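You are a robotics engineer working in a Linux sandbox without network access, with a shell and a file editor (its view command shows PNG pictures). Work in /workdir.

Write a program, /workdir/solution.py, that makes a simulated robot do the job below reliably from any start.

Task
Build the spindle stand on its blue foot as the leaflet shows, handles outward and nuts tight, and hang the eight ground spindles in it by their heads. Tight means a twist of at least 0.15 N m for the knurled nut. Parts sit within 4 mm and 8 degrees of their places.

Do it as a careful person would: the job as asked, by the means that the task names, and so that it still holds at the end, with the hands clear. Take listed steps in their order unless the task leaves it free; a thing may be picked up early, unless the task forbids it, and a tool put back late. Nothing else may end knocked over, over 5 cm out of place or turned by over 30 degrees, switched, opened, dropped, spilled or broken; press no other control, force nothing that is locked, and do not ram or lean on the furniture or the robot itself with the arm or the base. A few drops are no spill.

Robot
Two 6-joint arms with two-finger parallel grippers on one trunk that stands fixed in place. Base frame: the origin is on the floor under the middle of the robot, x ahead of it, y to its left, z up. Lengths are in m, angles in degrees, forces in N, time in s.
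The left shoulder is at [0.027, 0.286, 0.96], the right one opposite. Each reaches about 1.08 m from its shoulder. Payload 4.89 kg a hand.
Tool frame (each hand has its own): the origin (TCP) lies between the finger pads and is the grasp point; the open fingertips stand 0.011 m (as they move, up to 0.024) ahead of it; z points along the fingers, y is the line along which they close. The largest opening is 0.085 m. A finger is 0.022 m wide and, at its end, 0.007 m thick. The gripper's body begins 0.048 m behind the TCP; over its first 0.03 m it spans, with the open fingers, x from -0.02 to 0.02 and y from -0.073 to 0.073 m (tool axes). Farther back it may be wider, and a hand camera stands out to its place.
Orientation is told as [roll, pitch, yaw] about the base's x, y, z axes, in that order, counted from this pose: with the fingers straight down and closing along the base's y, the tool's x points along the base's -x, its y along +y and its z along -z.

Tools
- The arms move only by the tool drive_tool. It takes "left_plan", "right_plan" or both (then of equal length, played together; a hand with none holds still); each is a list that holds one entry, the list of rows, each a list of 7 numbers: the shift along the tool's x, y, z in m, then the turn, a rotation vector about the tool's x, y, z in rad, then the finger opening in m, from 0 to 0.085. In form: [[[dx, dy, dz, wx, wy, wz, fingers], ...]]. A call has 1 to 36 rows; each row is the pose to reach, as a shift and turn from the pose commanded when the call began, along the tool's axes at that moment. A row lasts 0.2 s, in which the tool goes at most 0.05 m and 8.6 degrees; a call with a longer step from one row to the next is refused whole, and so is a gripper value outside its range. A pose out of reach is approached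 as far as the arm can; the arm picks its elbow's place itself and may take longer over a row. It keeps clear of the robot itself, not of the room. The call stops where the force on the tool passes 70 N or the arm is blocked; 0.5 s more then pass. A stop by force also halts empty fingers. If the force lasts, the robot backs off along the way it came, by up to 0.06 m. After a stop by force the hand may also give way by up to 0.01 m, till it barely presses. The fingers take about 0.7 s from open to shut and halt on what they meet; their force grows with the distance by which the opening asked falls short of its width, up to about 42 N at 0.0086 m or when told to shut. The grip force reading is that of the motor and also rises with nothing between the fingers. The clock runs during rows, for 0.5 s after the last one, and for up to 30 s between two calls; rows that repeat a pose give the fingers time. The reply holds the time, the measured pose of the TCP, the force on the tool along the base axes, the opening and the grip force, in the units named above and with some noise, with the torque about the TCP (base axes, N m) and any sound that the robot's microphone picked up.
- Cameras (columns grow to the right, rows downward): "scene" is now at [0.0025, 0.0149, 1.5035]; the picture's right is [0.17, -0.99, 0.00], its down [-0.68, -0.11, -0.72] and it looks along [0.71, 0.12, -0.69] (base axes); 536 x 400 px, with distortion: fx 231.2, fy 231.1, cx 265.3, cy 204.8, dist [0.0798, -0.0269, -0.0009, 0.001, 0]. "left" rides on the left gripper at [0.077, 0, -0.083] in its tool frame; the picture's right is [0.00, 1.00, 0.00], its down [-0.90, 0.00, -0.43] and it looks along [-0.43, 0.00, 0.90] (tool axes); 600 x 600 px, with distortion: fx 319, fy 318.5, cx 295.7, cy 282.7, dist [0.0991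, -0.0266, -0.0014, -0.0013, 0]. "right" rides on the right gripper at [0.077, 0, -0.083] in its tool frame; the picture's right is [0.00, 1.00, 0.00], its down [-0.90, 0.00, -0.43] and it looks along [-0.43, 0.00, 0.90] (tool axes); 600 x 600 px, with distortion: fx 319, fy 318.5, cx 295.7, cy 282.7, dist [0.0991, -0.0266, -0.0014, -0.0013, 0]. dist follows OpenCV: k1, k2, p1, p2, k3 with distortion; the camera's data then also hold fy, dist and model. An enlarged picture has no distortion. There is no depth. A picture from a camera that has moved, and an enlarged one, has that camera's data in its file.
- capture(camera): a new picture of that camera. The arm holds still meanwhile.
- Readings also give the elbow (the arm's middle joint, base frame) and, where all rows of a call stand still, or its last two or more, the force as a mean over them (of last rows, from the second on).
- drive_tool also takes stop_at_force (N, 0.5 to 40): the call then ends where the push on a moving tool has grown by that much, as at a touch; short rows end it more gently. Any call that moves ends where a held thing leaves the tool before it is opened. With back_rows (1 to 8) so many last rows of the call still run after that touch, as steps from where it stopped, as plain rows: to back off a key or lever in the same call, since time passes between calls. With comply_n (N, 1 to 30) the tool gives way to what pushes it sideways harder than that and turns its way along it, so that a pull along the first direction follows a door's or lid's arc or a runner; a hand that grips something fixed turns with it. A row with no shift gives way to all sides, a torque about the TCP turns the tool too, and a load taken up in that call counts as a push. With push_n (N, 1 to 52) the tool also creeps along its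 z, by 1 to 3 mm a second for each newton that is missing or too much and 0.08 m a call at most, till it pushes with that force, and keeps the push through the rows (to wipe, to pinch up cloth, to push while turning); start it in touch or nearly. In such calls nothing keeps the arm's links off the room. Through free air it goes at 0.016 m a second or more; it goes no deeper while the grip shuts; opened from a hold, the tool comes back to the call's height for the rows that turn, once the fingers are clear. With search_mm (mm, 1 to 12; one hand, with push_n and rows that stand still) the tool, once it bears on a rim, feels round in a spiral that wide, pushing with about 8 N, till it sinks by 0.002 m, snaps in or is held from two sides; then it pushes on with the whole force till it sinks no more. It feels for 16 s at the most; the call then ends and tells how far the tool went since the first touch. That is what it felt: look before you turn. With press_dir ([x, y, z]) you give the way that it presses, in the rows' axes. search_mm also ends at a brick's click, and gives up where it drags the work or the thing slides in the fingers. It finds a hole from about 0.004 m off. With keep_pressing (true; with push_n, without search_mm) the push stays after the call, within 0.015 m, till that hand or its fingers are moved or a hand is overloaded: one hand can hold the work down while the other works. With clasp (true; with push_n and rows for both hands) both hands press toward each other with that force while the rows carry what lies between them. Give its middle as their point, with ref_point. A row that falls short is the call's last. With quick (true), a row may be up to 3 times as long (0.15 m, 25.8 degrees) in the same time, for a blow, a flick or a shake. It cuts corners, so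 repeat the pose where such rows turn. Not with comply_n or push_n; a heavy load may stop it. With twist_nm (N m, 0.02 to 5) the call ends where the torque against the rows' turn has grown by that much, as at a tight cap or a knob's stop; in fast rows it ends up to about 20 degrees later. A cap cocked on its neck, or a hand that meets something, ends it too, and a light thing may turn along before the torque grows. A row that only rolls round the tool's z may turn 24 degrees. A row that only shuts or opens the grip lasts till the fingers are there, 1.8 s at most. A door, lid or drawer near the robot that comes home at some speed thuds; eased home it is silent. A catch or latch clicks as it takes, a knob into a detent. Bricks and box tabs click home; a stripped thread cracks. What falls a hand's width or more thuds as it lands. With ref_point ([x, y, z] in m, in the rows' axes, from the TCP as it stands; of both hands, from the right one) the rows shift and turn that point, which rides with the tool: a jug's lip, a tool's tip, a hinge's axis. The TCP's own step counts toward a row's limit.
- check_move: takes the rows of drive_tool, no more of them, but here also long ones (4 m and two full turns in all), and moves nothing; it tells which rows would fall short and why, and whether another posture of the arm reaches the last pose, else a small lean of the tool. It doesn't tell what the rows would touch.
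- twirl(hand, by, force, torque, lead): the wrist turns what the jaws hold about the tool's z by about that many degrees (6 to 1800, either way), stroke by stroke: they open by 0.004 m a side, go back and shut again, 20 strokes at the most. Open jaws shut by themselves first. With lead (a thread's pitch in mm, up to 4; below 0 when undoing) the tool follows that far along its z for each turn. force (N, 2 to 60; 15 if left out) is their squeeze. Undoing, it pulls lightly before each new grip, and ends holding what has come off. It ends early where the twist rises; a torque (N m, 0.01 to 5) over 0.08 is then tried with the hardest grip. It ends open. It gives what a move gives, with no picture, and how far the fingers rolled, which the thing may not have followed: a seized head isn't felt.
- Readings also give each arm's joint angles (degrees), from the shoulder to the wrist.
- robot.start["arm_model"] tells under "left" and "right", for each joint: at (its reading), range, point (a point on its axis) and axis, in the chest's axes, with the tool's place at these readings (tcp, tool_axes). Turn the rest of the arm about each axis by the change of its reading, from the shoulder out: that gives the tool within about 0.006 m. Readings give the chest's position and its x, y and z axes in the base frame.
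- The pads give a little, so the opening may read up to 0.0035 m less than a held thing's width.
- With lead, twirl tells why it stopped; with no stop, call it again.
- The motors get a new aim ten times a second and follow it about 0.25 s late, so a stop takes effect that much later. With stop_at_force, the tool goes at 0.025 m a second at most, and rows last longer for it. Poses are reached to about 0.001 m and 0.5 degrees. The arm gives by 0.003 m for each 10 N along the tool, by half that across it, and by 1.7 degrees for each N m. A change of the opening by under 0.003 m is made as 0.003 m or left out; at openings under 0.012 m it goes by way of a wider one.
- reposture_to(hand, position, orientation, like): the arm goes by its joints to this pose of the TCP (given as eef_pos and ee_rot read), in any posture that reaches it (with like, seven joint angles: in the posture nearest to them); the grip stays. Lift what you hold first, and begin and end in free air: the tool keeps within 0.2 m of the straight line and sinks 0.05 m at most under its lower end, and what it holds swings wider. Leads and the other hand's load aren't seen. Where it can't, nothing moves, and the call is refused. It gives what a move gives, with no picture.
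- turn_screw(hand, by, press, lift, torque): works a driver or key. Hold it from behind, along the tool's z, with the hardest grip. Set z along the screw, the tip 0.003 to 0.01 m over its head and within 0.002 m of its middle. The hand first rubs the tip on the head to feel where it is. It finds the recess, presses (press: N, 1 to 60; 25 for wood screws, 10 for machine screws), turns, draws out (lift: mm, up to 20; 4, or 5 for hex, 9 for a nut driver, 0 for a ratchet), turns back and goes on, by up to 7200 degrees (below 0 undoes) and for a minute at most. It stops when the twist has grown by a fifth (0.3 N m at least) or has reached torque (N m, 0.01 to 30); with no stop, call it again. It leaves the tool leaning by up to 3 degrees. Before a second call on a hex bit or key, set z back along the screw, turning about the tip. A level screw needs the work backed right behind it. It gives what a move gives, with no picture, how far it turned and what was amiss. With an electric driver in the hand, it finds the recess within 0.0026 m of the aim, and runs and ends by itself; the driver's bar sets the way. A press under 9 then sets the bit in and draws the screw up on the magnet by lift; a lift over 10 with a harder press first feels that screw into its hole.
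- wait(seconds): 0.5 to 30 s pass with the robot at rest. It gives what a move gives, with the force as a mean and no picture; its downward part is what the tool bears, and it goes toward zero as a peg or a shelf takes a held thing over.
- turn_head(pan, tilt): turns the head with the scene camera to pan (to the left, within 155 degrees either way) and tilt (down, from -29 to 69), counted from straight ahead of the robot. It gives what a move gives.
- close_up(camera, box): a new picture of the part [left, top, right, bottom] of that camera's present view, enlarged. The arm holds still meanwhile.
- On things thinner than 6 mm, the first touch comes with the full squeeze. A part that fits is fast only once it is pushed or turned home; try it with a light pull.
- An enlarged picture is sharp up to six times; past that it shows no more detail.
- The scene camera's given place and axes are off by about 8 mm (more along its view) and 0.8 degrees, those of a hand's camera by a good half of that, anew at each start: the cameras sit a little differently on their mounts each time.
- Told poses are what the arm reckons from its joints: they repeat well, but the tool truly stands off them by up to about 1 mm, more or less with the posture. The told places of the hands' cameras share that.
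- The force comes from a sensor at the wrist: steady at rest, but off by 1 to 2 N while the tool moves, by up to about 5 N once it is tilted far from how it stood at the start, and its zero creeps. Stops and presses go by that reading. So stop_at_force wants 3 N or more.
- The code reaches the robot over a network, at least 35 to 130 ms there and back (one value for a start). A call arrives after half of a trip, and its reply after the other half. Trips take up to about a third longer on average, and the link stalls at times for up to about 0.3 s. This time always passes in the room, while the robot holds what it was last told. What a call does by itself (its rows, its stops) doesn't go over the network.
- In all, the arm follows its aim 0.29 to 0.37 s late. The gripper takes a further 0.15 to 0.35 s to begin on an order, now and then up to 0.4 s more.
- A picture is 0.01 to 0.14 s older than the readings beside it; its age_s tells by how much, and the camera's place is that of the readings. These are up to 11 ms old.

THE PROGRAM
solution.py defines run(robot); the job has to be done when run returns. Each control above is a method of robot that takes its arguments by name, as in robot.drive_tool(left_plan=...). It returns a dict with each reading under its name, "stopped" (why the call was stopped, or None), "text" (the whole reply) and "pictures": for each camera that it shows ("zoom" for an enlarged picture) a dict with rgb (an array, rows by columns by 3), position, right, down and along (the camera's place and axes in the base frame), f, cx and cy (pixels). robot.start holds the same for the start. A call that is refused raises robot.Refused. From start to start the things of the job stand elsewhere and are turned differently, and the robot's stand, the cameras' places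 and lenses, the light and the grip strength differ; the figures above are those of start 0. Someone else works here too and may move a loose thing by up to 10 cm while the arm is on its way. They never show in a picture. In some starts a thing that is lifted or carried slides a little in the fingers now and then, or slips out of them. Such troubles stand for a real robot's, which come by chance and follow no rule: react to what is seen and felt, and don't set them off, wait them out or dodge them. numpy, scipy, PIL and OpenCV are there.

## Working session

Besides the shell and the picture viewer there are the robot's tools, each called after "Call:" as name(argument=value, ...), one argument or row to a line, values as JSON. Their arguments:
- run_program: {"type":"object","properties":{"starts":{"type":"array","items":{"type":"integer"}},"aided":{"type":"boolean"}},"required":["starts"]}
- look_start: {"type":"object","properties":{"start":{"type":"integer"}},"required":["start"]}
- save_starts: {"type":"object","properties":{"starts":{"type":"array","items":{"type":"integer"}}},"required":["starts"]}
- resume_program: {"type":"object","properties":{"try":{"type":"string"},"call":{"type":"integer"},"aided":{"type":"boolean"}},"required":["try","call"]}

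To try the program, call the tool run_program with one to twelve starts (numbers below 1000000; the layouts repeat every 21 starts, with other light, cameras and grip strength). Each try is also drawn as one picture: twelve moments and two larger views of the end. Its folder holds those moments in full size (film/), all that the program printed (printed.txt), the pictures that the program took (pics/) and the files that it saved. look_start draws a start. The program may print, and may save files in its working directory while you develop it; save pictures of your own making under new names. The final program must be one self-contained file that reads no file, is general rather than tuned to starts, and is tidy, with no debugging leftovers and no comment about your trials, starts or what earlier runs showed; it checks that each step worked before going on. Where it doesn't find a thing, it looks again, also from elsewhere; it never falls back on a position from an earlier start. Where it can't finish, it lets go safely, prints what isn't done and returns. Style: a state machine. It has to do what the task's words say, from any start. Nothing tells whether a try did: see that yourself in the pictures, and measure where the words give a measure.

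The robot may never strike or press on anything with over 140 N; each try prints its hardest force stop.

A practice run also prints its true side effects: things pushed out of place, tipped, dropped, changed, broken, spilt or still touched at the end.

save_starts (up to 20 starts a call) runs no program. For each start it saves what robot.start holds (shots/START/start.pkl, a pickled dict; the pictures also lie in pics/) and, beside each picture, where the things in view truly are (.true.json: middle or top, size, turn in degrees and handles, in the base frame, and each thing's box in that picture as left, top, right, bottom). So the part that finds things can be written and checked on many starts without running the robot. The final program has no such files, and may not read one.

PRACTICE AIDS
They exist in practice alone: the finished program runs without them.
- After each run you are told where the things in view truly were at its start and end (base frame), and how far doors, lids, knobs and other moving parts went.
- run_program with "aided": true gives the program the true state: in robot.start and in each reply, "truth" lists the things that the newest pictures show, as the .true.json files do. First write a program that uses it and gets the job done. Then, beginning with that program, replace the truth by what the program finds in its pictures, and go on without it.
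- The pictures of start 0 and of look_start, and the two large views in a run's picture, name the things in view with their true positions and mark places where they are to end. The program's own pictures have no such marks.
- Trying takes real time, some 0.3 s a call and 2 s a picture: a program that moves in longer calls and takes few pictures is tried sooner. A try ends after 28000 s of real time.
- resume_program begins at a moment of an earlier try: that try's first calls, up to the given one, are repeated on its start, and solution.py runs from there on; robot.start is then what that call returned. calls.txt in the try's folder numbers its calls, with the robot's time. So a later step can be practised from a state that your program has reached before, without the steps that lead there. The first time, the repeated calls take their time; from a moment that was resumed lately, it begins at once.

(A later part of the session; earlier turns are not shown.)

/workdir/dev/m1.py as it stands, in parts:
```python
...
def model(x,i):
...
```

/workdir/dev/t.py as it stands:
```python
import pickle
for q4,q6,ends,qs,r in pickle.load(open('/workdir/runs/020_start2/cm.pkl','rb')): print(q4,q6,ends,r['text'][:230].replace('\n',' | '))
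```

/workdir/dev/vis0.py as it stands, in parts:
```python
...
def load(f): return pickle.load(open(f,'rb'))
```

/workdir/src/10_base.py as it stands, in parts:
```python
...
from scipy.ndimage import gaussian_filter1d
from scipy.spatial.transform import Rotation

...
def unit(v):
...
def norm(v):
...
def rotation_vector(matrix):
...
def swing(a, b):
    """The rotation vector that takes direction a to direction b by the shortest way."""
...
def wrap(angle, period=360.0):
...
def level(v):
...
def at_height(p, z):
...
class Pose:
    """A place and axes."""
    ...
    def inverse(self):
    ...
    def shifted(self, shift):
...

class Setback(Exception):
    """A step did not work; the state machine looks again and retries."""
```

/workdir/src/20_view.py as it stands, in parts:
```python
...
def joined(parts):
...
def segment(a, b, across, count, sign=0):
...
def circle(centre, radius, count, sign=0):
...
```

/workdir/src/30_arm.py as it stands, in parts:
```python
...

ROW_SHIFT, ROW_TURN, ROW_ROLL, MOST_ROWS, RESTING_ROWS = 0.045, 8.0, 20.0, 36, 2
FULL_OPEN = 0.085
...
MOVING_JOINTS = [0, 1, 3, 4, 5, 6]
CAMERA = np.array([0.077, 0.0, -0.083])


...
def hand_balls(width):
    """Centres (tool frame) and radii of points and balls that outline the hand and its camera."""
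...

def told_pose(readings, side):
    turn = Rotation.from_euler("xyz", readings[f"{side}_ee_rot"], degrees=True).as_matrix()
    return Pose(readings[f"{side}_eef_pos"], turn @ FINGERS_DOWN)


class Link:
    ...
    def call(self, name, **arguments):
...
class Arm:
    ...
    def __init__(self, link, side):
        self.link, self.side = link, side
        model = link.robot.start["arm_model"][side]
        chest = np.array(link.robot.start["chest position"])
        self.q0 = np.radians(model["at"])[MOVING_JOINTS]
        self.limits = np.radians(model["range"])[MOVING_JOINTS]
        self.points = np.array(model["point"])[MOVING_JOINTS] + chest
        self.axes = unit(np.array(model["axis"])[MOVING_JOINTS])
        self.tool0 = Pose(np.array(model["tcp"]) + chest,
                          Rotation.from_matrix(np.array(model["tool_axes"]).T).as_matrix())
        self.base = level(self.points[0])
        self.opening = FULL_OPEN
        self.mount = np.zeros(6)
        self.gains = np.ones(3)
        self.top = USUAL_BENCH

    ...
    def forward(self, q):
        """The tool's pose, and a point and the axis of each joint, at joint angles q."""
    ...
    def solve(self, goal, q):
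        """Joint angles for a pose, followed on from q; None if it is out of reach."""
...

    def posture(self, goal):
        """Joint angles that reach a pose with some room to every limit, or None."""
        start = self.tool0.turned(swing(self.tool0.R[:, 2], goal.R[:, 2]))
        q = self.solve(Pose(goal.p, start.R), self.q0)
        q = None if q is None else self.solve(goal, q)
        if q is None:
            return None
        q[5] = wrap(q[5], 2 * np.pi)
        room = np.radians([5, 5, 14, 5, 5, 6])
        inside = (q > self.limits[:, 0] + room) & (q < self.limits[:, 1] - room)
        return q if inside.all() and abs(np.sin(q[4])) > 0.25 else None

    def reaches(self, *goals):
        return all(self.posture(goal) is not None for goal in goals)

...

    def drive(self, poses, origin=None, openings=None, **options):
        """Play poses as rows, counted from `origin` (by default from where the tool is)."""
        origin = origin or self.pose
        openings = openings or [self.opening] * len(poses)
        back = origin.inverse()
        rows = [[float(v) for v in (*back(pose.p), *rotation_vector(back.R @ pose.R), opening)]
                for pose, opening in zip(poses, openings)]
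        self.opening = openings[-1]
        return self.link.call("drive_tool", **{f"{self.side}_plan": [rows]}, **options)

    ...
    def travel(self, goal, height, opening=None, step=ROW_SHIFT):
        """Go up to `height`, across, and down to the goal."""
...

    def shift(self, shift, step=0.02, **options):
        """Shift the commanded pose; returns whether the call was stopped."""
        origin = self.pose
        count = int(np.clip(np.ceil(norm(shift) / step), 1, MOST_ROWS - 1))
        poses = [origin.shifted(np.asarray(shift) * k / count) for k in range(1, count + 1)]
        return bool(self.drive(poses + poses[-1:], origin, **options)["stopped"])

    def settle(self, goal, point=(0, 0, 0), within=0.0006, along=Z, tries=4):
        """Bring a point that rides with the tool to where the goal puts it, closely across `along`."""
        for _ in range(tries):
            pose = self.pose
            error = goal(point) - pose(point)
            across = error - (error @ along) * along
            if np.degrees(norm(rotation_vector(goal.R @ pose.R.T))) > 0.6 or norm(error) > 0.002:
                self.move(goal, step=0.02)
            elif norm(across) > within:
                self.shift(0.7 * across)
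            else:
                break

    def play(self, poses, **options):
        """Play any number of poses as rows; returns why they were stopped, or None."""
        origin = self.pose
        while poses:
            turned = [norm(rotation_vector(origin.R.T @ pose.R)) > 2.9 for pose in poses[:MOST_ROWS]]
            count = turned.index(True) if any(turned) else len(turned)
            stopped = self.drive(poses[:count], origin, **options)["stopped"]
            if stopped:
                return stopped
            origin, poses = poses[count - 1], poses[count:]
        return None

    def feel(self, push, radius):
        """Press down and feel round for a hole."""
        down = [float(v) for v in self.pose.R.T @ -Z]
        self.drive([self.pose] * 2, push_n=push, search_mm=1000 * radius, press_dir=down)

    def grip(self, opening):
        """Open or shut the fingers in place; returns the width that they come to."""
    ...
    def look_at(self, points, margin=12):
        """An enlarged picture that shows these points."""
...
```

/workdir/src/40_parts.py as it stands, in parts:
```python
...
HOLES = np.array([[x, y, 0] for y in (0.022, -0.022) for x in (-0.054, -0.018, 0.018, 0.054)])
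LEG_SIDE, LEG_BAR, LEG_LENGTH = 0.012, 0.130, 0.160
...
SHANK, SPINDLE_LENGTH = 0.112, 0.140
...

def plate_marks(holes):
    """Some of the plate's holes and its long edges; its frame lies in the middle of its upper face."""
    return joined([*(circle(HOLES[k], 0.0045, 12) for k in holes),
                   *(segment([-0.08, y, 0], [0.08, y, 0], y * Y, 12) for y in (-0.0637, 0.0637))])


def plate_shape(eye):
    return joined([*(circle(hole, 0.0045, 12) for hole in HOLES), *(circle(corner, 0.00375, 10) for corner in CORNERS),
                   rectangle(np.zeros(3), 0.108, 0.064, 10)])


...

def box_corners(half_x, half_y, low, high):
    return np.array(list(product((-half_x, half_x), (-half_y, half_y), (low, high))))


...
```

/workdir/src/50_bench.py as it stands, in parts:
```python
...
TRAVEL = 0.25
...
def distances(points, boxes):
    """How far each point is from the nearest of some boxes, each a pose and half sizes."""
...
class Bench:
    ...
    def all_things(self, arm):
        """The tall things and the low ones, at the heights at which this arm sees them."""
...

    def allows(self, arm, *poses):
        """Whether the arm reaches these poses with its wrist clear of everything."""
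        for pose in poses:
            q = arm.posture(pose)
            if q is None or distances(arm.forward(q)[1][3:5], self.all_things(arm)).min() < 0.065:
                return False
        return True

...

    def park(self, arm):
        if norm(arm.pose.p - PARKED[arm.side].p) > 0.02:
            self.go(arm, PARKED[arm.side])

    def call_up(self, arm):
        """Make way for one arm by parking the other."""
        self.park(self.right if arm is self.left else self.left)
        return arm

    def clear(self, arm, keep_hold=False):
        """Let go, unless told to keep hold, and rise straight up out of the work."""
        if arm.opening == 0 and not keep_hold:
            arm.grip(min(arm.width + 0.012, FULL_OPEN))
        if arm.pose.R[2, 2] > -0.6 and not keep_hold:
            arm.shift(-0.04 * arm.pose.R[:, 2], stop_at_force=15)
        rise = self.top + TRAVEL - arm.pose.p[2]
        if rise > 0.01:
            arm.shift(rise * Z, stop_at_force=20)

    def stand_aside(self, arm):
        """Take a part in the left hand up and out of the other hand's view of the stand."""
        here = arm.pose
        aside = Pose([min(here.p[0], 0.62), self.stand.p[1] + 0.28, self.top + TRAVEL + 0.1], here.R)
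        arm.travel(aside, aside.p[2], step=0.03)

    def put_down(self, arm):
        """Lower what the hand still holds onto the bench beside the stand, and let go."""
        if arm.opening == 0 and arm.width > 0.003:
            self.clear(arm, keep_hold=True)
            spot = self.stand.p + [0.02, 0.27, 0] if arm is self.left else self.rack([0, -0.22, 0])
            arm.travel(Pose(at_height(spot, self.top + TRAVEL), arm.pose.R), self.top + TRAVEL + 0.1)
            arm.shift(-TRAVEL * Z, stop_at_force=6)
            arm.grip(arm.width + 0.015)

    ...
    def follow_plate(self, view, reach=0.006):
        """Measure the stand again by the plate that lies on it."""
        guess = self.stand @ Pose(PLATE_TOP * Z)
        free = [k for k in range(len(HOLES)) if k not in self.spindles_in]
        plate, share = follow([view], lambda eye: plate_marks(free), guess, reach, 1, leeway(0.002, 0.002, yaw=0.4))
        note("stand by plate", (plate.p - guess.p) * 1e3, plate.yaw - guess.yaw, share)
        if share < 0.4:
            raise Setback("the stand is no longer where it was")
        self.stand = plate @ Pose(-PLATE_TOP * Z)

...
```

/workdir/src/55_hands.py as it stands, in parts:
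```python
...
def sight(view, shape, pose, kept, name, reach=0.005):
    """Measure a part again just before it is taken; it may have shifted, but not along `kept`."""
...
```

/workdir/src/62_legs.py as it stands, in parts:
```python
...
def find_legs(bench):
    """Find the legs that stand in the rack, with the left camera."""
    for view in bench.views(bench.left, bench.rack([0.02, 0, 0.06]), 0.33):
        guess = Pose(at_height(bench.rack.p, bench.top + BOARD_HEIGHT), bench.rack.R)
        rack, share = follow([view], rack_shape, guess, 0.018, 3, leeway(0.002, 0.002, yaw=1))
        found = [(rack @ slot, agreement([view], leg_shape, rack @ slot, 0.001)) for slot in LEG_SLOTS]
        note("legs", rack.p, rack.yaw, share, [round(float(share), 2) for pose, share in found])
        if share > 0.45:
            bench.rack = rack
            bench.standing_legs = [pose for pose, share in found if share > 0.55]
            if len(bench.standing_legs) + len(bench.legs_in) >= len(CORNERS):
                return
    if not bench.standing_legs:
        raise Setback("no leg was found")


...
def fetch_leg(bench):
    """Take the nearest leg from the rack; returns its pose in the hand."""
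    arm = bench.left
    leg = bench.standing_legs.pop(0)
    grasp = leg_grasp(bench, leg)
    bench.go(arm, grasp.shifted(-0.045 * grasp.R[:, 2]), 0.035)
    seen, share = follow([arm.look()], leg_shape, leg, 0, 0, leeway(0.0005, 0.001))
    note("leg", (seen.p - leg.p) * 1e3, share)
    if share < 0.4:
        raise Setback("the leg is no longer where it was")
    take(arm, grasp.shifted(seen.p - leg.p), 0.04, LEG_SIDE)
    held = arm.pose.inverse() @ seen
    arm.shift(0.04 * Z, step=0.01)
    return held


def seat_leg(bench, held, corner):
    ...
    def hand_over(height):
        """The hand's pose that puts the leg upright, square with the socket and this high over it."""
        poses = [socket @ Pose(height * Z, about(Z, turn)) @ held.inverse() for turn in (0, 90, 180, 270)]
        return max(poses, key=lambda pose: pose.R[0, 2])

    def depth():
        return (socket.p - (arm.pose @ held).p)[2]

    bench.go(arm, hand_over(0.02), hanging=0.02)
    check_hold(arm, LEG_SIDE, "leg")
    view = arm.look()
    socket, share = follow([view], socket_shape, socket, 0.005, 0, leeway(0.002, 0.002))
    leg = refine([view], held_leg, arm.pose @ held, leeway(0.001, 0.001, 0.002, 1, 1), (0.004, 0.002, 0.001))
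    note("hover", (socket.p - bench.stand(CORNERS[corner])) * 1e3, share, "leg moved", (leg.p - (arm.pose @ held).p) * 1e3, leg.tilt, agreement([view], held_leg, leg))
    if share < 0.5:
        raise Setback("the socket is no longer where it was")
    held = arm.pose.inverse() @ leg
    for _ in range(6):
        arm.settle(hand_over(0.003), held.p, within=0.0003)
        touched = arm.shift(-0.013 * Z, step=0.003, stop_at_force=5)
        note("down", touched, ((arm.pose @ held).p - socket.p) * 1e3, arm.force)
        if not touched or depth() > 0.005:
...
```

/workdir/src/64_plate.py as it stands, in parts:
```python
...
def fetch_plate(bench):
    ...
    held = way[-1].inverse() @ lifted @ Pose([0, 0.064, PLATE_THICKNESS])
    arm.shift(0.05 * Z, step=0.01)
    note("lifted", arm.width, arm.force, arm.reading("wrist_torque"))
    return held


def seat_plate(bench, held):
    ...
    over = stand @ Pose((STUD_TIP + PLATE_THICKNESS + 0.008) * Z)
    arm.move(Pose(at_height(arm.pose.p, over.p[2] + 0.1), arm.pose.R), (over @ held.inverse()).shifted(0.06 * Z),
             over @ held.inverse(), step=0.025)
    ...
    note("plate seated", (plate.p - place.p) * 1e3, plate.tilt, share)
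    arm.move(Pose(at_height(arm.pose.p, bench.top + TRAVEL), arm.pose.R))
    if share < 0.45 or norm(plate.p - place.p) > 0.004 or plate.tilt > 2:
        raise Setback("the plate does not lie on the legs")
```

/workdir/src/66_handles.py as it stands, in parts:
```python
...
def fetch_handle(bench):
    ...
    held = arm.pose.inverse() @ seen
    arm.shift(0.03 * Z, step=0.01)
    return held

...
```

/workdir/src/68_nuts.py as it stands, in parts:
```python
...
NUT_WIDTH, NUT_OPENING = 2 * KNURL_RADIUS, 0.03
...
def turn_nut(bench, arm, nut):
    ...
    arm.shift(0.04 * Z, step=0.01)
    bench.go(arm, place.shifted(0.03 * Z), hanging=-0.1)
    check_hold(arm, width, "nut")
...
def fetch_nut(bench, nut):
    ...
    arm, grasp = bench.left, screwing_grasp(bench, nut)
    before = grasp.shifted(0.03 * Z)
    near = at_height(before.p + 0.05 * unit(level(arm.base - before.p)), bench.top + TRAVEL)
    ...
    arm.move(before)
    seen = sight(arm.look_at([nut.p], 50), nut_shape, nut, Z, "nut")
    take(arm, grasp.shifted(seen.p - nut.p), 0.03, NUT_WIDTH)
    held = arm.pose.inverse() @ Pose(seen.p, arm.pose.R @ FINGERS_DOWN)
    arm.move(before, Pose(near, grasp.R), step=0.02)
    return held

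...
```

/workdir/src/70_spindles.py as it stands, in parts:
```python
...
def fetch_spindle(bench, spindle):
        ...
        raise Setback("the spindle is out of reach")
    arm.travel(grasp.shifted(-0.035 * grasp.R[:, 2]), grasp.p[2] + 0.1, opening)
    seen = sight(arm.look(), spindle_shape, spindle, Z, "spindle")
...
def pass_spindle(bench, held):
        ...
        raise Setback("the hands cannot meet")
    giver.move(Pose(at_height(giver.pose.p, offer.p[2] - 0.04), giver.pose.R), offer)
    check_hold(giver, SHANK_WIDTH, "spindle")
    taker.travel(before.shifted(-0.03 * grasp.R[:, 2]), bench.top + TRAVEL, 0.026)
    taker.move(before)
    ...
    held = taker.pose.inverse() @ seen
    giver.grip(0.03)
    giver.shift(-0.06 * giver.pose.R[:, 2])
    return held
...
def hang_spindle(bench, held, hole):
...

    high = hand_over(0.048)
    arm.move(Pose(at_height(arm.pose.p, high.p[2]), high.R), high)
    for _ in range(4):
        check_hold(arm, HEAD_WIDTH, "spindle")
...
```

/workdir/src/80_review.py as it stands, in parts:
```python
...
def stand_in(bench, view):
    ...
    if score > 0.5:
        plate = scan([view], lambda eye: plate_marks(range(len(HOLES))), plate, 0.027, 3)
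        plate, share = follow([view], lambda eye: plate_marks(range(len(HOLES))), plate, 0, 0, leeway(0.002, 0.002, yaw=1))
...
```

```bash
cd /workdir && python3 - <<'EOF'
import pickle
r=pickle.load(open('/workdir/runs/020_start2/cm.pkl','rb'))
print({k:(v if k!='truth' else '') for k,v in r[0][4].items()}); print({k:(v if k!='truth' else '') for k,v in r[1][4].items()})
def sub(p,old,new,count=1):
    s=open(p).read(); assert old in s,(p,old); open(p,'w').write(s.replace(old,new,count) if count else s.replace(old,new))
def between(p,a,b,new):
    s=open(p).read(); i=s.index(a); j=s.index(b,i) if b else len(s); open(p,'w').write(s[:i]+new+s[j:])
p='src/10_base.py'
sub(p,'''class Setback''','''def turn_between(a, b):
    """The angle by which two poses differ."""
    return np.degrees(np.arccos(np.clip(((a.R * b.R).sum() - 1) / 2, -1, 1)))


class Setback''')
sub(p,"from scipy.spatial.transform","from scipy.spatial.distance import cdist\nfrom scipy.spatial.transform")
p='src/30_arm.py'
sub(p,"from_euler","from_euler")
sub(p,'''CAMERA = np.array([0.077, 0.0, -0.083])
''','''JOINT_MARGINS, WRIST_BEND = np.radians([5, 5, 14, 3, 5, 6]), np.radians([22, 138])
CAMERA, WRIST, LINK_RADIUS = np.array([0.077, 0.0, -0.083]), np.array([0.0, 0.0, -0.242]), 0.055
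NO_LOAD = np.zeros((0, 3))
''')
sub(p,'''def told_pose(''','''def thinned(poses, step):
    """As few of a dense run of poses as the limits of a row allow, without the first."""
    rows = poses[:1]
    for pose, following in zip(poses[1:], poses[2:]):
        if norm(following.p - rows[-1].p) > step or turn_between(following, rows[-1]) > ROW_TURN:
            rows.append(pose)
    return rows[1:] + poses[-1:]


def told_pose(''')
sub(p,'''        self.points = np.array(model["point"])''','''        self.easy = self.limits + np.outer(JOINT_MARGINS, [1, -1])
        self.easy[4] = WRIST_BEND
        self.points = np.array(model["point"])''')
sub(p,'''        self.opening = FULL_OPEN
''','''        self.opening, self.load = FULL_OPEN, NO_LOAD
''')
between(p,"    def posture(self","    def reaches(",'''    def strain(self, q):
        """How far joint angles lie outside the range in which the arm moves freely."""
        return max(0.0, (self.easy[:, 0] - q).max(), (q - self.easy[:, 1]).max())

    def posture(self, goal):
        """Joint angles that reach a pose without strain, or None."""
        start = self.tool0.turned(swing(self.tool0.R[:, 2], goal.R[:, 2]))
        q = self.solve(Pose(goal.p, start.R), self.q0)
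        q = None if q is None else self.solve(goal, q)
        if q is None:
            return None
        q[5] = wrap(q[5], 2 * np.pi)
        return None if self.strain(q) else q

    def links(self, q):
        """Points along the arm from its elbow to its wrist."""
        tool, points, _ = self.forward(q)
        ends = [*points[2:5], tool(WRIST)]
        return np.vstack([np.linspace(a, b, count, endpoint=False) for a, b, count in zip(ends, ends[1:], (8, 3, 3))])

    def balls(self, postures):
        """For each posture, the centres of balls that outline the arm, its hand and its load; and their radii."""
        hand, radii = hand_balls(self.opening or self.width)
        centres = np.array([np.vstack([self.forward(q)[0](np.vstack([hand, self.load])), self.links(q)]) for q in postures])
        radii = np.r_[radii, np.full(len(self.load), 0.006)]
        return centres, np.r_[radii, np.full(centres.shape[1] - len(radii), LINK_RADIUS)]

''')
between(p,"    def drive(self","    def shift(",'''    def plan(self, poses, origin, openings):
        """Poses as the rows of a call, counted from `origin`."""
        back = origin.inverse()
        rows = [[float(v) for v in (*back(pose.p), *rotation_vector(back.R @ pose.R), opening)]
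                for pose, opening in zip(poses, openings)]
        return {f"{self.side}_plan": [rows]}

    def drive(self, poses, origin=None, **options):
        """Play poses in one call; returns why it was stopped, or None."""
        plan = self.plan(poses, origin or self.pose, [self.opening] * len(poses))
        return self.link.call("drive_tool", **plan, **options)["stopped"]

    def play(self, poses, checked=False, **options):
        """Play any number of poses, if so wished after the robot's own check; returns why they were stopped."""
        origin = self.pose
        while poses:
            turned = [turn_between(origin, pose) > 165 for pose in poses[:MOST_ROWS]]
            count = turned.index(True) if any(turned) else len(turned)
            if checked:
                verdict = self.link.call("check_move", **self.plan(poses[:count], origin, [self.opening] * count))["text"]
                if "fall short" in verdict:
                    raise Setback(verdict)
            stopped = self.drive(poses[:count], origin, **options)
            if stopped:
                return stopped
            origin, poses = poses[count - 1], poses[count:]
        return None

    def fly(self, poses):
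        """Play poses through free air and come to rest; a stop is a setback."""
        stopped = self.play(poses + poses[-1:] * RESTING_ROWS, checked=len(poses) > 4)
        if stopped:
            raise Setback(f"the {self.side} arm was stopped: {stopped}")
        if norm(self.pose.p - poses[-1].p) > 0.012:
            raise Setback(f"the {self.side} arm fell short of its goal")

    def move(self, goal, step=ROW_SHIFT):
        """Go a short, straight way through free air."""
        start = self.pose
        turn = rotation_vector(goal.R @ start.R.T)
        count = int(max(1, np.ceil(norm(goal.p - start.p) / step), np.ceil(np.degrees(norm(turn)) / ROW_TURN)))
        self.fly([start.turned(turn * t).shifted((goal.p - start.p) * t) for t in np.arange(1, count + 1) / count])

''')
sub(p,'''        return bool(self.drive(poses + poses[-1:], origin, **options)["stopped"])''','''        return bool(self.drive(poses + poses[-1:], origin, **options))''')
sub(p,'''            if np.degrees(norm(rotation_vector(goal.R @ pose.R.T))) > 0.6 or''','''            if turn_between(goal, pose) > 0.6 or''')
between(p,'''    def play(self, poses, **options):''',"    def feel(","")
sub(p,'''        pose = self.pose
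        self.drive([pose], pose, [opening])
        return self.width''','''        self.opening, self.load = opening, NO_LOAD
        self.drive([self.pose])
        return self.width''')
sub(p,'''    def plan(self, poses, origin, openings):''','''    def plan(self, poses, origin):''')
sub(p,'''        rows = [[float(v) for v in (*back(pose.p), *rotation_vector(back.R @ pose.R), opening)]
                for pose, opening in zip(poses, openings)]''','''        rows = [[float(v) for v in (*back(pose.p), *rotation_vector(back.R @ pose.R), self.opening)] for pose in poses]''')
sub(p,'''        plan = self.plan(poses, origin or self.pose, [self.opening] * len(poses))
        return self.link.call("drive_tool", **plan, **options)["stopped"]''','''        return self.link.call("drive_tool", **self.plan(poses, origin or self.pose), **options)["stopped"]''')
sub(p,"origin, [self.opening] * count))","origin))")
sub(p,"ROW_SHIFT, ROW_TURN, ROW_ROLL, MOST_ROWS, RESTING_ROWS = 0.045, 8.0, 20.0, 36, 2","ROW_SHIFT, ROW_TURN, MOST_ROWS, RESTING_ROWS = 0.045, 8.0, 36, 2")

p='src/50_bench.py'
between(p,"    def allows(self","    def park(",'''    def other(self, arm):
        return self.right if arm is self.left else self.left

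    def allows(self, arm, *poses):
        """Whether the arm reaches these poses with its links clear of everything."""
        for pose in poses:
            q = arm.posture(pose)
            if q is None or distances(arm.links(q), self.all_things(arm)).min() < LINK_RADIUS + 0.01:
                return False
        return True

    def gaps(self, arm, postures):
        """For each posture, how far the arm and its load are from all things and from the other arm."""
        centres, radii = arm.balls(postures)
        (others,), their_radii = self.other(arm).balls([self.other(arm).joints])
        apart = [(cdist(own, others) - their_radii).min(1) for own in centres]
        return (np.minimum(distances(centres, self.all_things(arm)), apart) - radii).min(1)

    def climb(self, arm, q, height):
        """Postures from q up to a height, drawing back where the reach or the room needs it."""
        way, gap = [q], self.gaps(arm, [q])[0]
        while len(way) < 30:
            pose = arm.forward(way[-1])[0]
            if pose.p[2] >= height:
                break
            back, out = unit(level(arm.base - pose.p)), -pose.R[:, 2]
            for direction in (Z, Z + 0.5 * back, Z + 1.2 * back, Z + out, out):
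                q = arm.solve(pose.shifted(0.02 * unit(direction)), way[-1])
                if q is not None and arm.strain(q) <= arm.strain(way[-1]):
                    wider = self.gaps(arm, [q])[0]
                    if wider >= min(gap, 0.02) - 0.002:
                        way, gap = way + [q], wider
                        break
            else:
                break
        return way

    def route(self, arm, start, end):
        """Three runs of postures from one posture to another: up, across by the joints, and down."""
        for height in self.top + TRAVEL + np.arange(0, 0.21, 0.05):
            up, down = self.climb(arm, start, height), self.climb(arm, end, height)[::-1]
            count = int(np.degrees(np.abs(down[0] - up[-1]) * [2, 2, 2, 1, 1, 0.7]).max()) + 2
            across = np.linspace(up[-1], down[0], count)
            gaps = self.gaps(arm, [*across[::3], across[-1]])
            if gaps.min() >= max(min(0.03, gaps[0] - 0.003, gaps[-1] - 0.003), 0.012):
                return up, across, down
        raise Setback(f"there is no free way for the {arm.side} arm")

    def go(self, arm, goal, opening=None, step=ROW_SHIFT):
        """Travel to a pose through free air."""
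        if opening is not None:
            arm.opening = opening
        if norm(level(goal.p - arm.pose.p)) < 0.03 and turn_between(goal, arm.pose) < 10:
            return arm.move(goal, step)
        start, end = arm.solve(arm.pose, arm.joints), arm.posture(goal)
        if end is None:
            raise Setback(f"the {arm.side} arm cannot reach its goal")
        rows = []
        for run in self.route(arm, arm.joints if start is None else start, end):
            if len(run) > 1:
                rows += rows[-1:] + thinned([arm.forward(q)[0] for q in run], step)
        arm.fly(rows[:-1] + [goal])

''')
sub(p,"self.park(self.right if arm is self.left else self.left)","self.park(self.other(arm))")
sub(p,'''        aside = Pose([min(here.p[0], 0.62), self.stand.p[1] + 0.28, self.top + TRAVEL + 0.1], here.R)
        arm.travel(aside, aside.p[2], step=0.03)''','''        self.go(arm, Pose([min(here.p[0], 0.64), self.stand.p[1] + 0.28, self.top + TRAVEL + 0.06], here.R), step=0.03)''')
sub(p,"arm.travel(Pose(at_height(spot, self.top + TRAVEL), arm.pose.R), self.top + TRAVEL + 0.1)","self.go(arm, Pose(at_height(spot, self.top + TRAVEL), arm.pose.R))")
between(p,'''        rise = self.top + TRAVEL''','''    def stand_aside''','''        way = self.climb(arm, arm.joints, self.top + TRAVEL)
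        if len(way) > 1:
            told = arm.forward(way[0])[0].inverse() @ arm.pose
            arm.play([arm.forward(q)[0] @ told for q in way[1:]], stop_at_force=20)

''')

p='src/62_legs.py'
sub(p,'''    arm.shift(0.04 * Z, step=0.01)
    return held''','''    arm.load = held(rod_points(LEG_LENGTH))
    arm.shift(0.04 * Z, step=0.01)
    return held''')
sub(p,"bench.go(arm, hand_over(0.02), hanging=0.02)","bench.go(arm, hand_over(0.02))")
sub(p,"if share > 0.55]","if share > 0.65]")
sub(p,"        if share > 0.45:","        if share > 0.35:")
p='src/40_parts.py'
sub(p,'''def box_corners(''','''def rod_points(length):
    return np.linspace(0, length, 9)[:, None] * Z


def box_corners(''')
between(p,"def plate_marks","def plate_shape",'''def plate_marks(holes):
    """A shape of some of the plate's holes and its long edges; its frame lies in the middle of its upper face."""
    def shape(eye):
        edges = [(y, -0.0057 if eye[1] / y > 1 else -0.0003) for y in (-0.064, 0.064)]
        return joined([*(circle(HOLES[k], 0.0045, 12) for k in holes),
                       *(segment([-0.08, y, z], [0.08, y, z], y * Y, 12) for y, z in edges)])
    return shape


''')
sub('src/50_bench.py',"lambda eye: plate_marks(free)","plate_marks(free)")
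sub('src/80_review.py',"lambda eye: plate_marks(range(len(HOLES)))","plate_marks(range(len(HOLES)))",0)
p='src/64_plate.py'
sub(p,'''    arm.shift(0.05 * Z, step=0.01)
''','''    arm.load = held(np.array(list(product(np.linspace(-0.105, 0.105, 7), (-0.06, 0.0, 0.06), (-0.003,)))))
    arm.shift(0.05 * Z, step=0.01)
''')
between(p,'''    arm.move(Pose(at_height(arm.pose.p, over.p[2] + 0.1)''','''    for _ in range(6):''','''    bench.go(arm, over @ held.inverse(), step=0.025)
''')
sub(p,'''    arm.move(Pose(at_height(arm.pose.p, bench.top + TRAVEL), arm.pose.R))
''','')
p='src/68_nuts.py'
sub(p,"bench.go(arm, place.shifted(0.03 * Z), hanging=-0.1)","bench.go(arm, place.shifted(0.03 * Z))")
between(p,'''    before = grasp.shifted(0.03 * Z)''','''    seen = sight(arm.look_at([nut.p], 50), nut_shape, nut, Z''','''    bench.go(arm, grasp.shifted(0.03 * Z), NUT_OPENING)
''')
sub(p,"    arm.move(before, Pose(near, grasp.R), step=0.02)\n","    arm.shift(0.03 * Z, step=0.01)\n")
p='src/70_spindles.py'
sub(p,"arm.travel(grasp.shifted(-0.035 * grasp.R[:, 2]), grasp.p[2] + 0.1, opening)","bench.go(arm, grasp.shifted(-0.035 * grasp.R[:, 2]), opening)")
sub(p,'''    arm.shift(0.04 * Z, step=0.01)
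''','''    arm.load = held(rod_points(SPINDLE_LENGTH))
    arm.shift(0.04 * Z, step=0.01)
''')
sub(p,"    giver.move(Pose(at_height(giver.pose.p, offer.p[2] - 0.04), giver.pose.R), offer)","    bench.go(giver, offer)")
sub(p,"    taker.travel(before.shifted(-0.03 * grasp.R[:, 2]), bench.top + TRAVEL, 0.026)","    bench.go(taker, before.shifted(-0.03 * grasp.R[:, 2]), 0.026)")
sub(p,'''    giver.grip(0.03)
''','''    taker.load = held(rod_points(SPINDLE_LENGTH))
    giver.grip(0.03)
''')
sub(p,'''    high = hand_over(0.048)
    arm.move(Pose(at_height(arm.pose.p, high.p[2]), high.R), high)
''','''    bench.go(arm, hand_over(0.048))
''')
EOF
grep -n "travel(\|\.move(\|hanging" src/*.py
```

```text
{'stopped': None, 'text': 'right hand would fall short: row 26, 27, 28, 29, 30, 31, 32, 33, 34 (row 26: joint 6 at its end (1 is at the shoulder); short by 0.001 m and 17.0 degrees; another posture of the arm reaches the last pose)', 'right hand would fall short': 'row 26, 27, 28, 29, 30, 31, 32, 33, 34 (row 26: joint 6 at its end (1 is at the shoulder); short by 0.001 m and 17.0 degrees; another posture of the arm reaches the last pose)', 'truth': ''}
{'stopped': None, 'text': 'every row is in reach', 'every row is in reach': '', 'truth': ''}
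src/30_arm.py:216:                self.move(goal, step=0.02)
src/50_bench.py:119:            return arm.move(goal, step)
src/64_plate.py:47:        arm.move(edge @ before)
src/64_plate.py:93:        arm.move(over @ held.inverse(), step=0.01)
src/66_handles.py:92:        arm.move(hand_over(), step=0.01)
src/68_nuts.py:316:        arm.move(hand_over(stud + 0.015), step=0.01)
src/70_spindles.py:74:    taker.move(before)
src/70_spindles.py:138:        arm.move(hand_over(0.048), step=0.02)
```

```bash
cd /workdir; wc -l src/*.py dev/*.py; cat dev/build.sh; cat src/10_base.py src/30_arm.py
```

```text
   116 src/10_base.py
   347 src/20_view.py
   262 src/30_arm.py
   137 src/40_parts.py
   282 src/50_bench.py
    44 src/55_hands.py
    97 src/60_foot.py
   117 src/62_legs.py
   102 src/64_plate.py
   101 src/66_handles.py
   331 src/68_nuts.py
   149 src/70_spindles.py
    63 src/80_review.py
   250 src/90_job.py
     2 dev/all.py
    25 dev/col.py
    42 dev/e1.py
    37 dev/e2.py
    22 dev/e3.py
    12 dev/e4.py
     7 dev/e5.py
    22 dev/e6.py
    64 dev/lib0.py
    24 dev/m1.py
    30 dev/m2.py
    11 dev/mont.py
    13 dev/nuts_tab.py
    46 dev/off.py
     2 dev/t.py
    97 dev/tail.py
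    74 dev/vis0.py
  2928 total
#!/bin/bash
cd /workdir; cat src/*.py dev/tail.py "$@" > solution.py; python3 -m py_compile solution.py
"""Builds the spindle stand on its blue foot and hangs the eight spindles in it.

A state machine (class Job) takes the leaflet's steps in order: foot, legs, plate,
handles, nuts, spindles.  Parts are found by colour and shape, and then measured by
fitting their edges in the pictures of the hand cameras, which calibrate themselves
on the foot first.  Lengths are in m, angles in degrees, unless said otherwise.
"""
from enum import Enum, auto
from itertools import product

import cv2
import numpy as np
from scipy.ndimage import gaussian_filter1d
from scipy.spatial.distance import cdist
from scipy.spatial.transform import Rotation

# ---------------------------------------------------------------- geometry

X, Y, Z = np.eye(3)
FINGERS_DOWN = np.diag([-1.0, 1.0, -1.0])


def unit(v):
    v = np.asarray(v, float)
    return v / (np.linalg.norm(v, axis=-1, keepdims=True) + 1e-12)


def norm(v):
    return float(np.linalg.norm(v))


def rotation(vector):
    """The matrix of a rotation vector (rad)."""
    return cv2.Rodrigues(np.asarray(vector, float))[0]


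def rotation_vector(matrix):
    return Rotation.from_matrix(matrix).as_rotvec()


def about(axis, angle):
    return rotation(unit(axis) * np.radians(angle))


def swing(a, b):
    """The rotation vector that takes direction a to direction b by the shortest way."""
    cross = np.cross(unit(a), unit(b))
    return unit(cross) * np.arctan2(norm(cross), unit(a) @ unit(b))


def angle_between(a, b):
    return np.degrees(norm(swing(a, b)))


def heading(v):
    return np.degrees(np.arctan2(v[1], v[0]))


def wrap(angle, period=360.0):
    return (angle + period / 2) % period - period / 2


def level(v):
    return np.array([v[0], v[1], 0.0])


def at_height(p, z):
    return np.array([p[0], p[1], z])


def tool_axes(head=0.0, lean=0.0, roll=0.0):
    """Fingers down, leant forward by `lean`, turned to `head`, rolled about themselves."""
    return about(Z, head) @ about(Y, -lean) @ FINGERS_DOWN @ about(Z, roll)


class Pose:
    """A place and axes."""

    def __init__(self, p, R=None):
        self.p = np.array(p, float)
        self.R = np.eye(3) if R is None else np.array(R, float)

    def __call__(self, points):
        return np.asarray(points, float) @ self.R.T + self.p

    def __matmul__(self, other):
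        return Pose(self(other.p), self.R @ other.R)

    def inverse(self):
        return Pose(-self.R.T @ self.p, self.R.T)

    def shifted(self, shift):
        return Pose(self.p + shift, self.R)

    def turned(self, vector, centre=None):
        centre = self.p if centre is None else centre
        turn = rotation(vector)
        return Pose(centre + turn @ (self.p - centre), turn @ self.R)

    @property
    def yaw(self):
        return heading(self.R[:, 0])

    @property
    def tilt(self):
        return angle_between(self.R[:, 2], Z)


def turn_between(a, b):
    """The angle by which two poses differ."""
    return np.degrees(np.arccos(np.clip(((a.R * b.R).sum() - 1) / 2, -1, 1)))


class Setback(Exception):
    """A step did not work; the state machine looks again and retries."""


# ---------------------------------------------------------------- arms

ROW_SHIFT, ROW_TURN, MOST_ROWS, RESTING_ROWS = 0.045, 8.0, 36, 2
FULL_OPEN = 0.085
USUAL_BENCH = 0.74
MOVING_JOINTS = [0, 1, 3, 4, 5, 6]
JOINT_MARGINS, WRIST_BEND = np.radians([5, 5, 14, 3, 5, 6]), np.radians([22, 138])
CAMERA, WRIST, LINK_RADIUS = np.array([0.077, 0.0, -0.083]), np.array([0.0, 0.0, -0.242]), 0.055
NO_LOAD = np.zeros((0, 3))


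def fingertip_lead(width):
    """How far the fingertips stand ahead of the TCP at this opening."""
    return float(np.interp(width, [0, 0.02, 0.04, 0.06, 0.085], [0.024, 0.0237, 0.0218, 0.0182, 0.011]))


def hand_balls(width):
    """Centres (tool frame) and radii of points and balls that outline the hand and its camera."""
    half, lead = width / 2, fingertip_lead(width)
    pad = [(half + out, lead - back) for out, back in ((0, 0), (0.007, 0), (0, 0.008), (0.013, 0.006), (0.013, 0.014),
                                                       (0, 0.02), (0.013, 0.025), (0.013, 0.038))]
    lever = [(half + 0.031, lead - 0.046), ((half + 0.098) / 2, (lead - 0.124) / 2), (0.068, -0.078)]
    link = [(half + 0.008, lead - 0.04), (0.024, -0.048), (0.04, -0.07)]
    points = [(x, side * y, z) for side in (-1, 1)
              for outline, run in ((pad, np.linspace(-0.011, 0.011, 5)), (lever, (-0.012, 0, 0.012)), (link, (-0.02, 0.02)))
              for y, z in outline for x in run]
    points += [(x, y, z) for x, z in ((0.064, -0.088), (0.085, -0.08), (0.097, -0.108), (-0.057, -0.08), (-0.057, -0.125))
               for y in (-0.028, -0.01, 0.01, 0.028)]
    body = [(0, 0, z) for z in np.arange(-0.115, -0.27, -0.025)]
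    return np.array(points + body), np.array([0.0] * len(points) + [0.042] * len(body))


def thinned(poses, step):
    """As few of a dense run of poses as the limits of a row allow, without the first."""
    rows = poses[:1]
    for pose, following in zip(poses[1:], poses[2:]):
        if norm(following.p - rows[-1].p) > step or turn_between(following, rows[-1]) > ROW_TURN:
            rows.append(pose)
    return rows[1:] + poses[-1:]


def told_pose(readings, side):
    turn = Rotation.from_euler("xyz", readings[f"{side}_ee_rot"], degrees=True).as_matrix()
    return Pose(readings[f"{side}_eef_pos"], turn @ FINGERS_DOWN)


class Link:
    """The calls to the robot; keeps the newest of every reading."""

    def __init__(self, robot):
        self.robot = robot
        self.readings = dict(robot.start)

    def call(self, name, **arguments):
        try:
            reply = getattr(self.robot, name)(**arguments)
        except self.robot.Refused as refusal:
            raise Setback(f"{name} was refused: {refusal}")
        self.readings.update(reply)
        return reply


class Arm:
    """One arm: its kinematics, its moves and its camera."""

    def __init__(self, link, side):
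        self.link, self.side = link, side
        model = link.robot.start["arm_model"][side]
        chest = np.array(link.robot.start["chest position"])
        self.q0 = np.radians(model["at"])[MOVING_JOINTS]
        self.limits = np.radians(model["range"])[MOVING_JOINTS]
        self.easy = self.limits + np.outer(JOINT_MARGINS, [1, -1])
        self.easy[4] = WRIST_BEND
        self.points = np.array(model["point"])[MOVING_JOINTS] + chest
        self.axes = unit(np.array(model["axis"])[MOVING_JOINTS])
        self.tool0 = Pose(np.array(model["tcp"]) + chest,
                          Rotation.from_matrix(np.array(model["tool_axes"]).T).as_matrix())
        self.base = level(self.points[0])
        self.opening, self.load = FULL_OPEN, NO_LOAD
        self.mount = np.zeros(6)
        self.gains = np.ones(3)
        self.top = USUAL_BENCH

    def reading(self, name):
        return np.array(self.link.readings[f"{self.side}_{name}"], float)

    @property
    def pose(self):
        return told_pose(self.link.readings, self.side)

    @property
    def joints(self):
        return np.radians(self.reading("joint angles"))[MOVING_JOINTS]

    @property
    def width(self):
        return float(self.reading("width"))

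    @property
    def force(self):
        return self.reading("force")

    def forward(self, q):
        """The tool's pose, and a point and the axis of each joint, at joint angles q."""
        frame, points, axes = Pose(np.zeros(3)), [], []
        for point, axis, change in zip(self.points, self.axes, q - self.q0):
            points.append(frame(point))
            axes.append(frame.R @ axis)
            turn = rotation(axis * change)
            frame = frame @ Pose(point - turn @ point, turn)
        return frame @ self.tool0, np.array(points), np.array(axes)

    def solve(self, goal, q):
        """Joint angles for a pose, followed on from q; None if it is out of reach."""
        q = q.copy()
        for _ in range(60):
            tool, points, axes = self.forward(q)
            error = np.r_[goal.p - tool.p, 0.3 * cv2.Rodrigues(goal.R @ tool.R.T)[0].ravel()]
            if norm(error) < 2e-4:
                return q
            J = np.vstack([np.cross(axes, tool.p - points).T, 0.3 * axes.T])
            step = np.linalg.solve(J.T @ J + 1e-5 * np.eye(6), J.T @ error)
            q += step * min(1.0, 0.35 / np.abs(step).max())
            q[2] = max(q[2], self.limits[2, 0])
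        return None

    def strain(self, q):
        """How far joint angles lie outside the range in which the arm moves freely."""
        return max(0.0, (self.easy[:, 0] - q).max(), (q - self.easy[:, 1]).max())

    def posture(self, goal):
        """Joint angles that reach a pose without strain, or None."""
        start = self.tool0.turned(swing(self.tool0.R[:, 2], goal.R[:, 2]))
        q = self.solve(Pose(goal.p, start.R), self.q0)
        q = None if q is None else self.solve(goal, q)
        if q is None:
            return None
        q[5] = wrap(q[5], 2 * np.pi)
        return None if self.strain(q) else q

    def links(self, q):
        """Points along the arm from its elbow to its wrist."""
        tool, points, _ = self.forward(q)
        ends = [*points[2:5], tool(WRIST)]
        return np.vstack([np.linspace(a, b, count, endpoint=False) for a, b, count in zip(ends, ends[1:], (8, 3, 3))])

    def balls(self, postures):
        """For each posture, the centres of balls that outline the arm, its hand and its load; and their radii."""
        hand, radii = hand_balls(self.opening or self.width)
        centres = np.array([np.vstack([self.forward(q)[0](np.vstack([hand, self.load])), self.links(q)]) for q in postures])
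        radii = np.r_[radii, np.full(len(self.load), 0.006)]
        return centres, np.r_[radii, np.full(centres.shape[1] - len(radii), LINK_RADIUS)]

    def reaches(self, *goals):
        return all(self.posture(goal) is not None for goal in goals)

    def bearing(self, point):
        return heading(point - self.base)

    def plan(self, poses, origin):
        """Poses as the rows of a call, counted from `origin`."""
        back = origin.inverse()
        rows = [[float(v) for v in (*back(pose.p), *rotation_vector(back.R @ pose.R), self.opening)] for pose in poses]
        return {f"{self.side}_plan": [rows]}

    def drive(self, poses, origin=None, **options):
        """Play poses in one call; returns why it was stopped, or None."""
        return self.link.call("drive_tool", **self.plan(poses, origin or self.pose), **options)["stopped"]

    def play(self, poses, checked=False, **options):
        """Play any number of poses, if so wished after the robot's own check; returns why they were stopped."""
        origin = self.pose
        while poses:
            turned = [turn_between(origin, pose) > 165 for pose in poses[:MOST_ROWS]]
            count = turned.index(True) if any(turned) else len(turned)
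            if checked:
                verdict = self.link.call("check_move", **self.plan(poses[:count], origin))["text"]
                if "fall short" in verdict:
                    raise Setback(verdict)
            stopped = self.drive(poses[:count], origin, **options)
            if stopped:
                return stopped
            origin, poses = poses[count - 1], poses[count:]
        return None

    def fly(self, poses):
        """Play poses through free air and come to rest; a stop is a setback."""
        stopped = self.play(poses + poses[-1:] * RESTING_ROWS, checked=len(poses) > 4)
        if stopped:
            raise Setback(f"the {self.side} arm was stopped: {stopped}")
        if norm(self.pose.p - poses[-1].p) > 0.012:
            raise Setback(f"the {self.side} arm fell short of its goal")

    def move(self, goal, step=ROW_SHIFT):
        """Go a short, straight way through free air."""
        start = self.pose
        turn = rotation_vector(goal.R @ start.R.T)
        count = int(max(1, np.ceil(norm(goal.p - start.p) / step), np.ceil(np.degrees(norm(turn)) / ROW_TURN)))
        self.fly([start.turned(turn * t).shifted((goal.p - start.p) * t) for t in np.arange(1, count + 1) / count])

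    def shift(self, shift, step=0.02, **options):
        """Shift the commanded pose; returns whether the call was stopped."""
        origin = self.pose
        count = int(np.clip(np.ceil(norm(shift) / step), 1, MOST_ROWS - 1))
        poses = [origin.shifted(np.asarray(shift) * k / count) for k in range(1, count + 1)]
        return bool(self.drive(poses + poses[-1:], origin, **options))

    def settle(self, goal, point=(0, 0, 0), within=0.0006, along=Z, tries=4):
        """Bring a point that rides with the tool to where the goal puts it, closely across `along`."""
        for _ in range(tries):
            pose = self.pose
            error = goal(point) - pose(point)
            across = error - (error @ along) * along
            if turn_between(goal, pose) > 0.6 or norm(error) > 0.002:
                self.move(goal, step=0.02)
            elif norm(across) > within:
                self.shift(0.7 * across)
            else:
                break

    def feel(self, push, radius):
        """Press down and feel round for a hole."""
        down = [float(v) for v in self.pose.R.T @ -Z]
        self.drive([self.pose] * 2, push_n=push, search_mm=1000 * radius, press_dir=down)

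    def grip(self, opening):
        """Open or shut the fingers in place; returns the width that they come to."""
        self.opening, self.load = opening, NO_LOAD
        self.drive([self.pose])
        return self.width

    def view(self, picture):
        return View(picture, self.mount, self.gains, self.pose, self.width)

    def look(self):
        return self.view(self.link.call("capture", camera=self.side)["pictures"][self.side])

    def camera(self):
        """The geometry of the camera's present view, without taking a picture."""
        first = self.link.robot.start
        moved = self.pose @ told_pose(first, self.side).inverse()
        picture = dict(first["pictures"][self.side])
        picture.update({name: moved.R @ picture[name] for name in ("right", "down", "along")},
                       position=moved(picture["position"]))
        return self.view(picture)

    def look_at(self, points, margin=12):
        """An enlarged picture that shows these points."""
        camera = self.camera()
        pixels = camera.project(np.reshape(points, (-1, 3)))
        low, high = pixels.min(0) - margin, pixels.max(0) + margin
        size = np.array(camera.image.shape[1::-1])
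        side = float(np.clip((high - low).max(), 100, size.min()))
        corner = np.clip((low + high - side) / 2, 0, size - side)
        box = [int(v) for v in (*corner, *(corner + side))]
        return self.view(self.link.call("close_up", camera=self.side, box=box)["pictures"]["zoom"])


def viewpoint(target, distance, axes, slant=12):
    """The tool's pose from which its camera sees a target, `slant` off the fingers' direction."""
    return Pose(target - axes @ (distance * about(Y, -slant) @ Z + CAMERA), axes)
```

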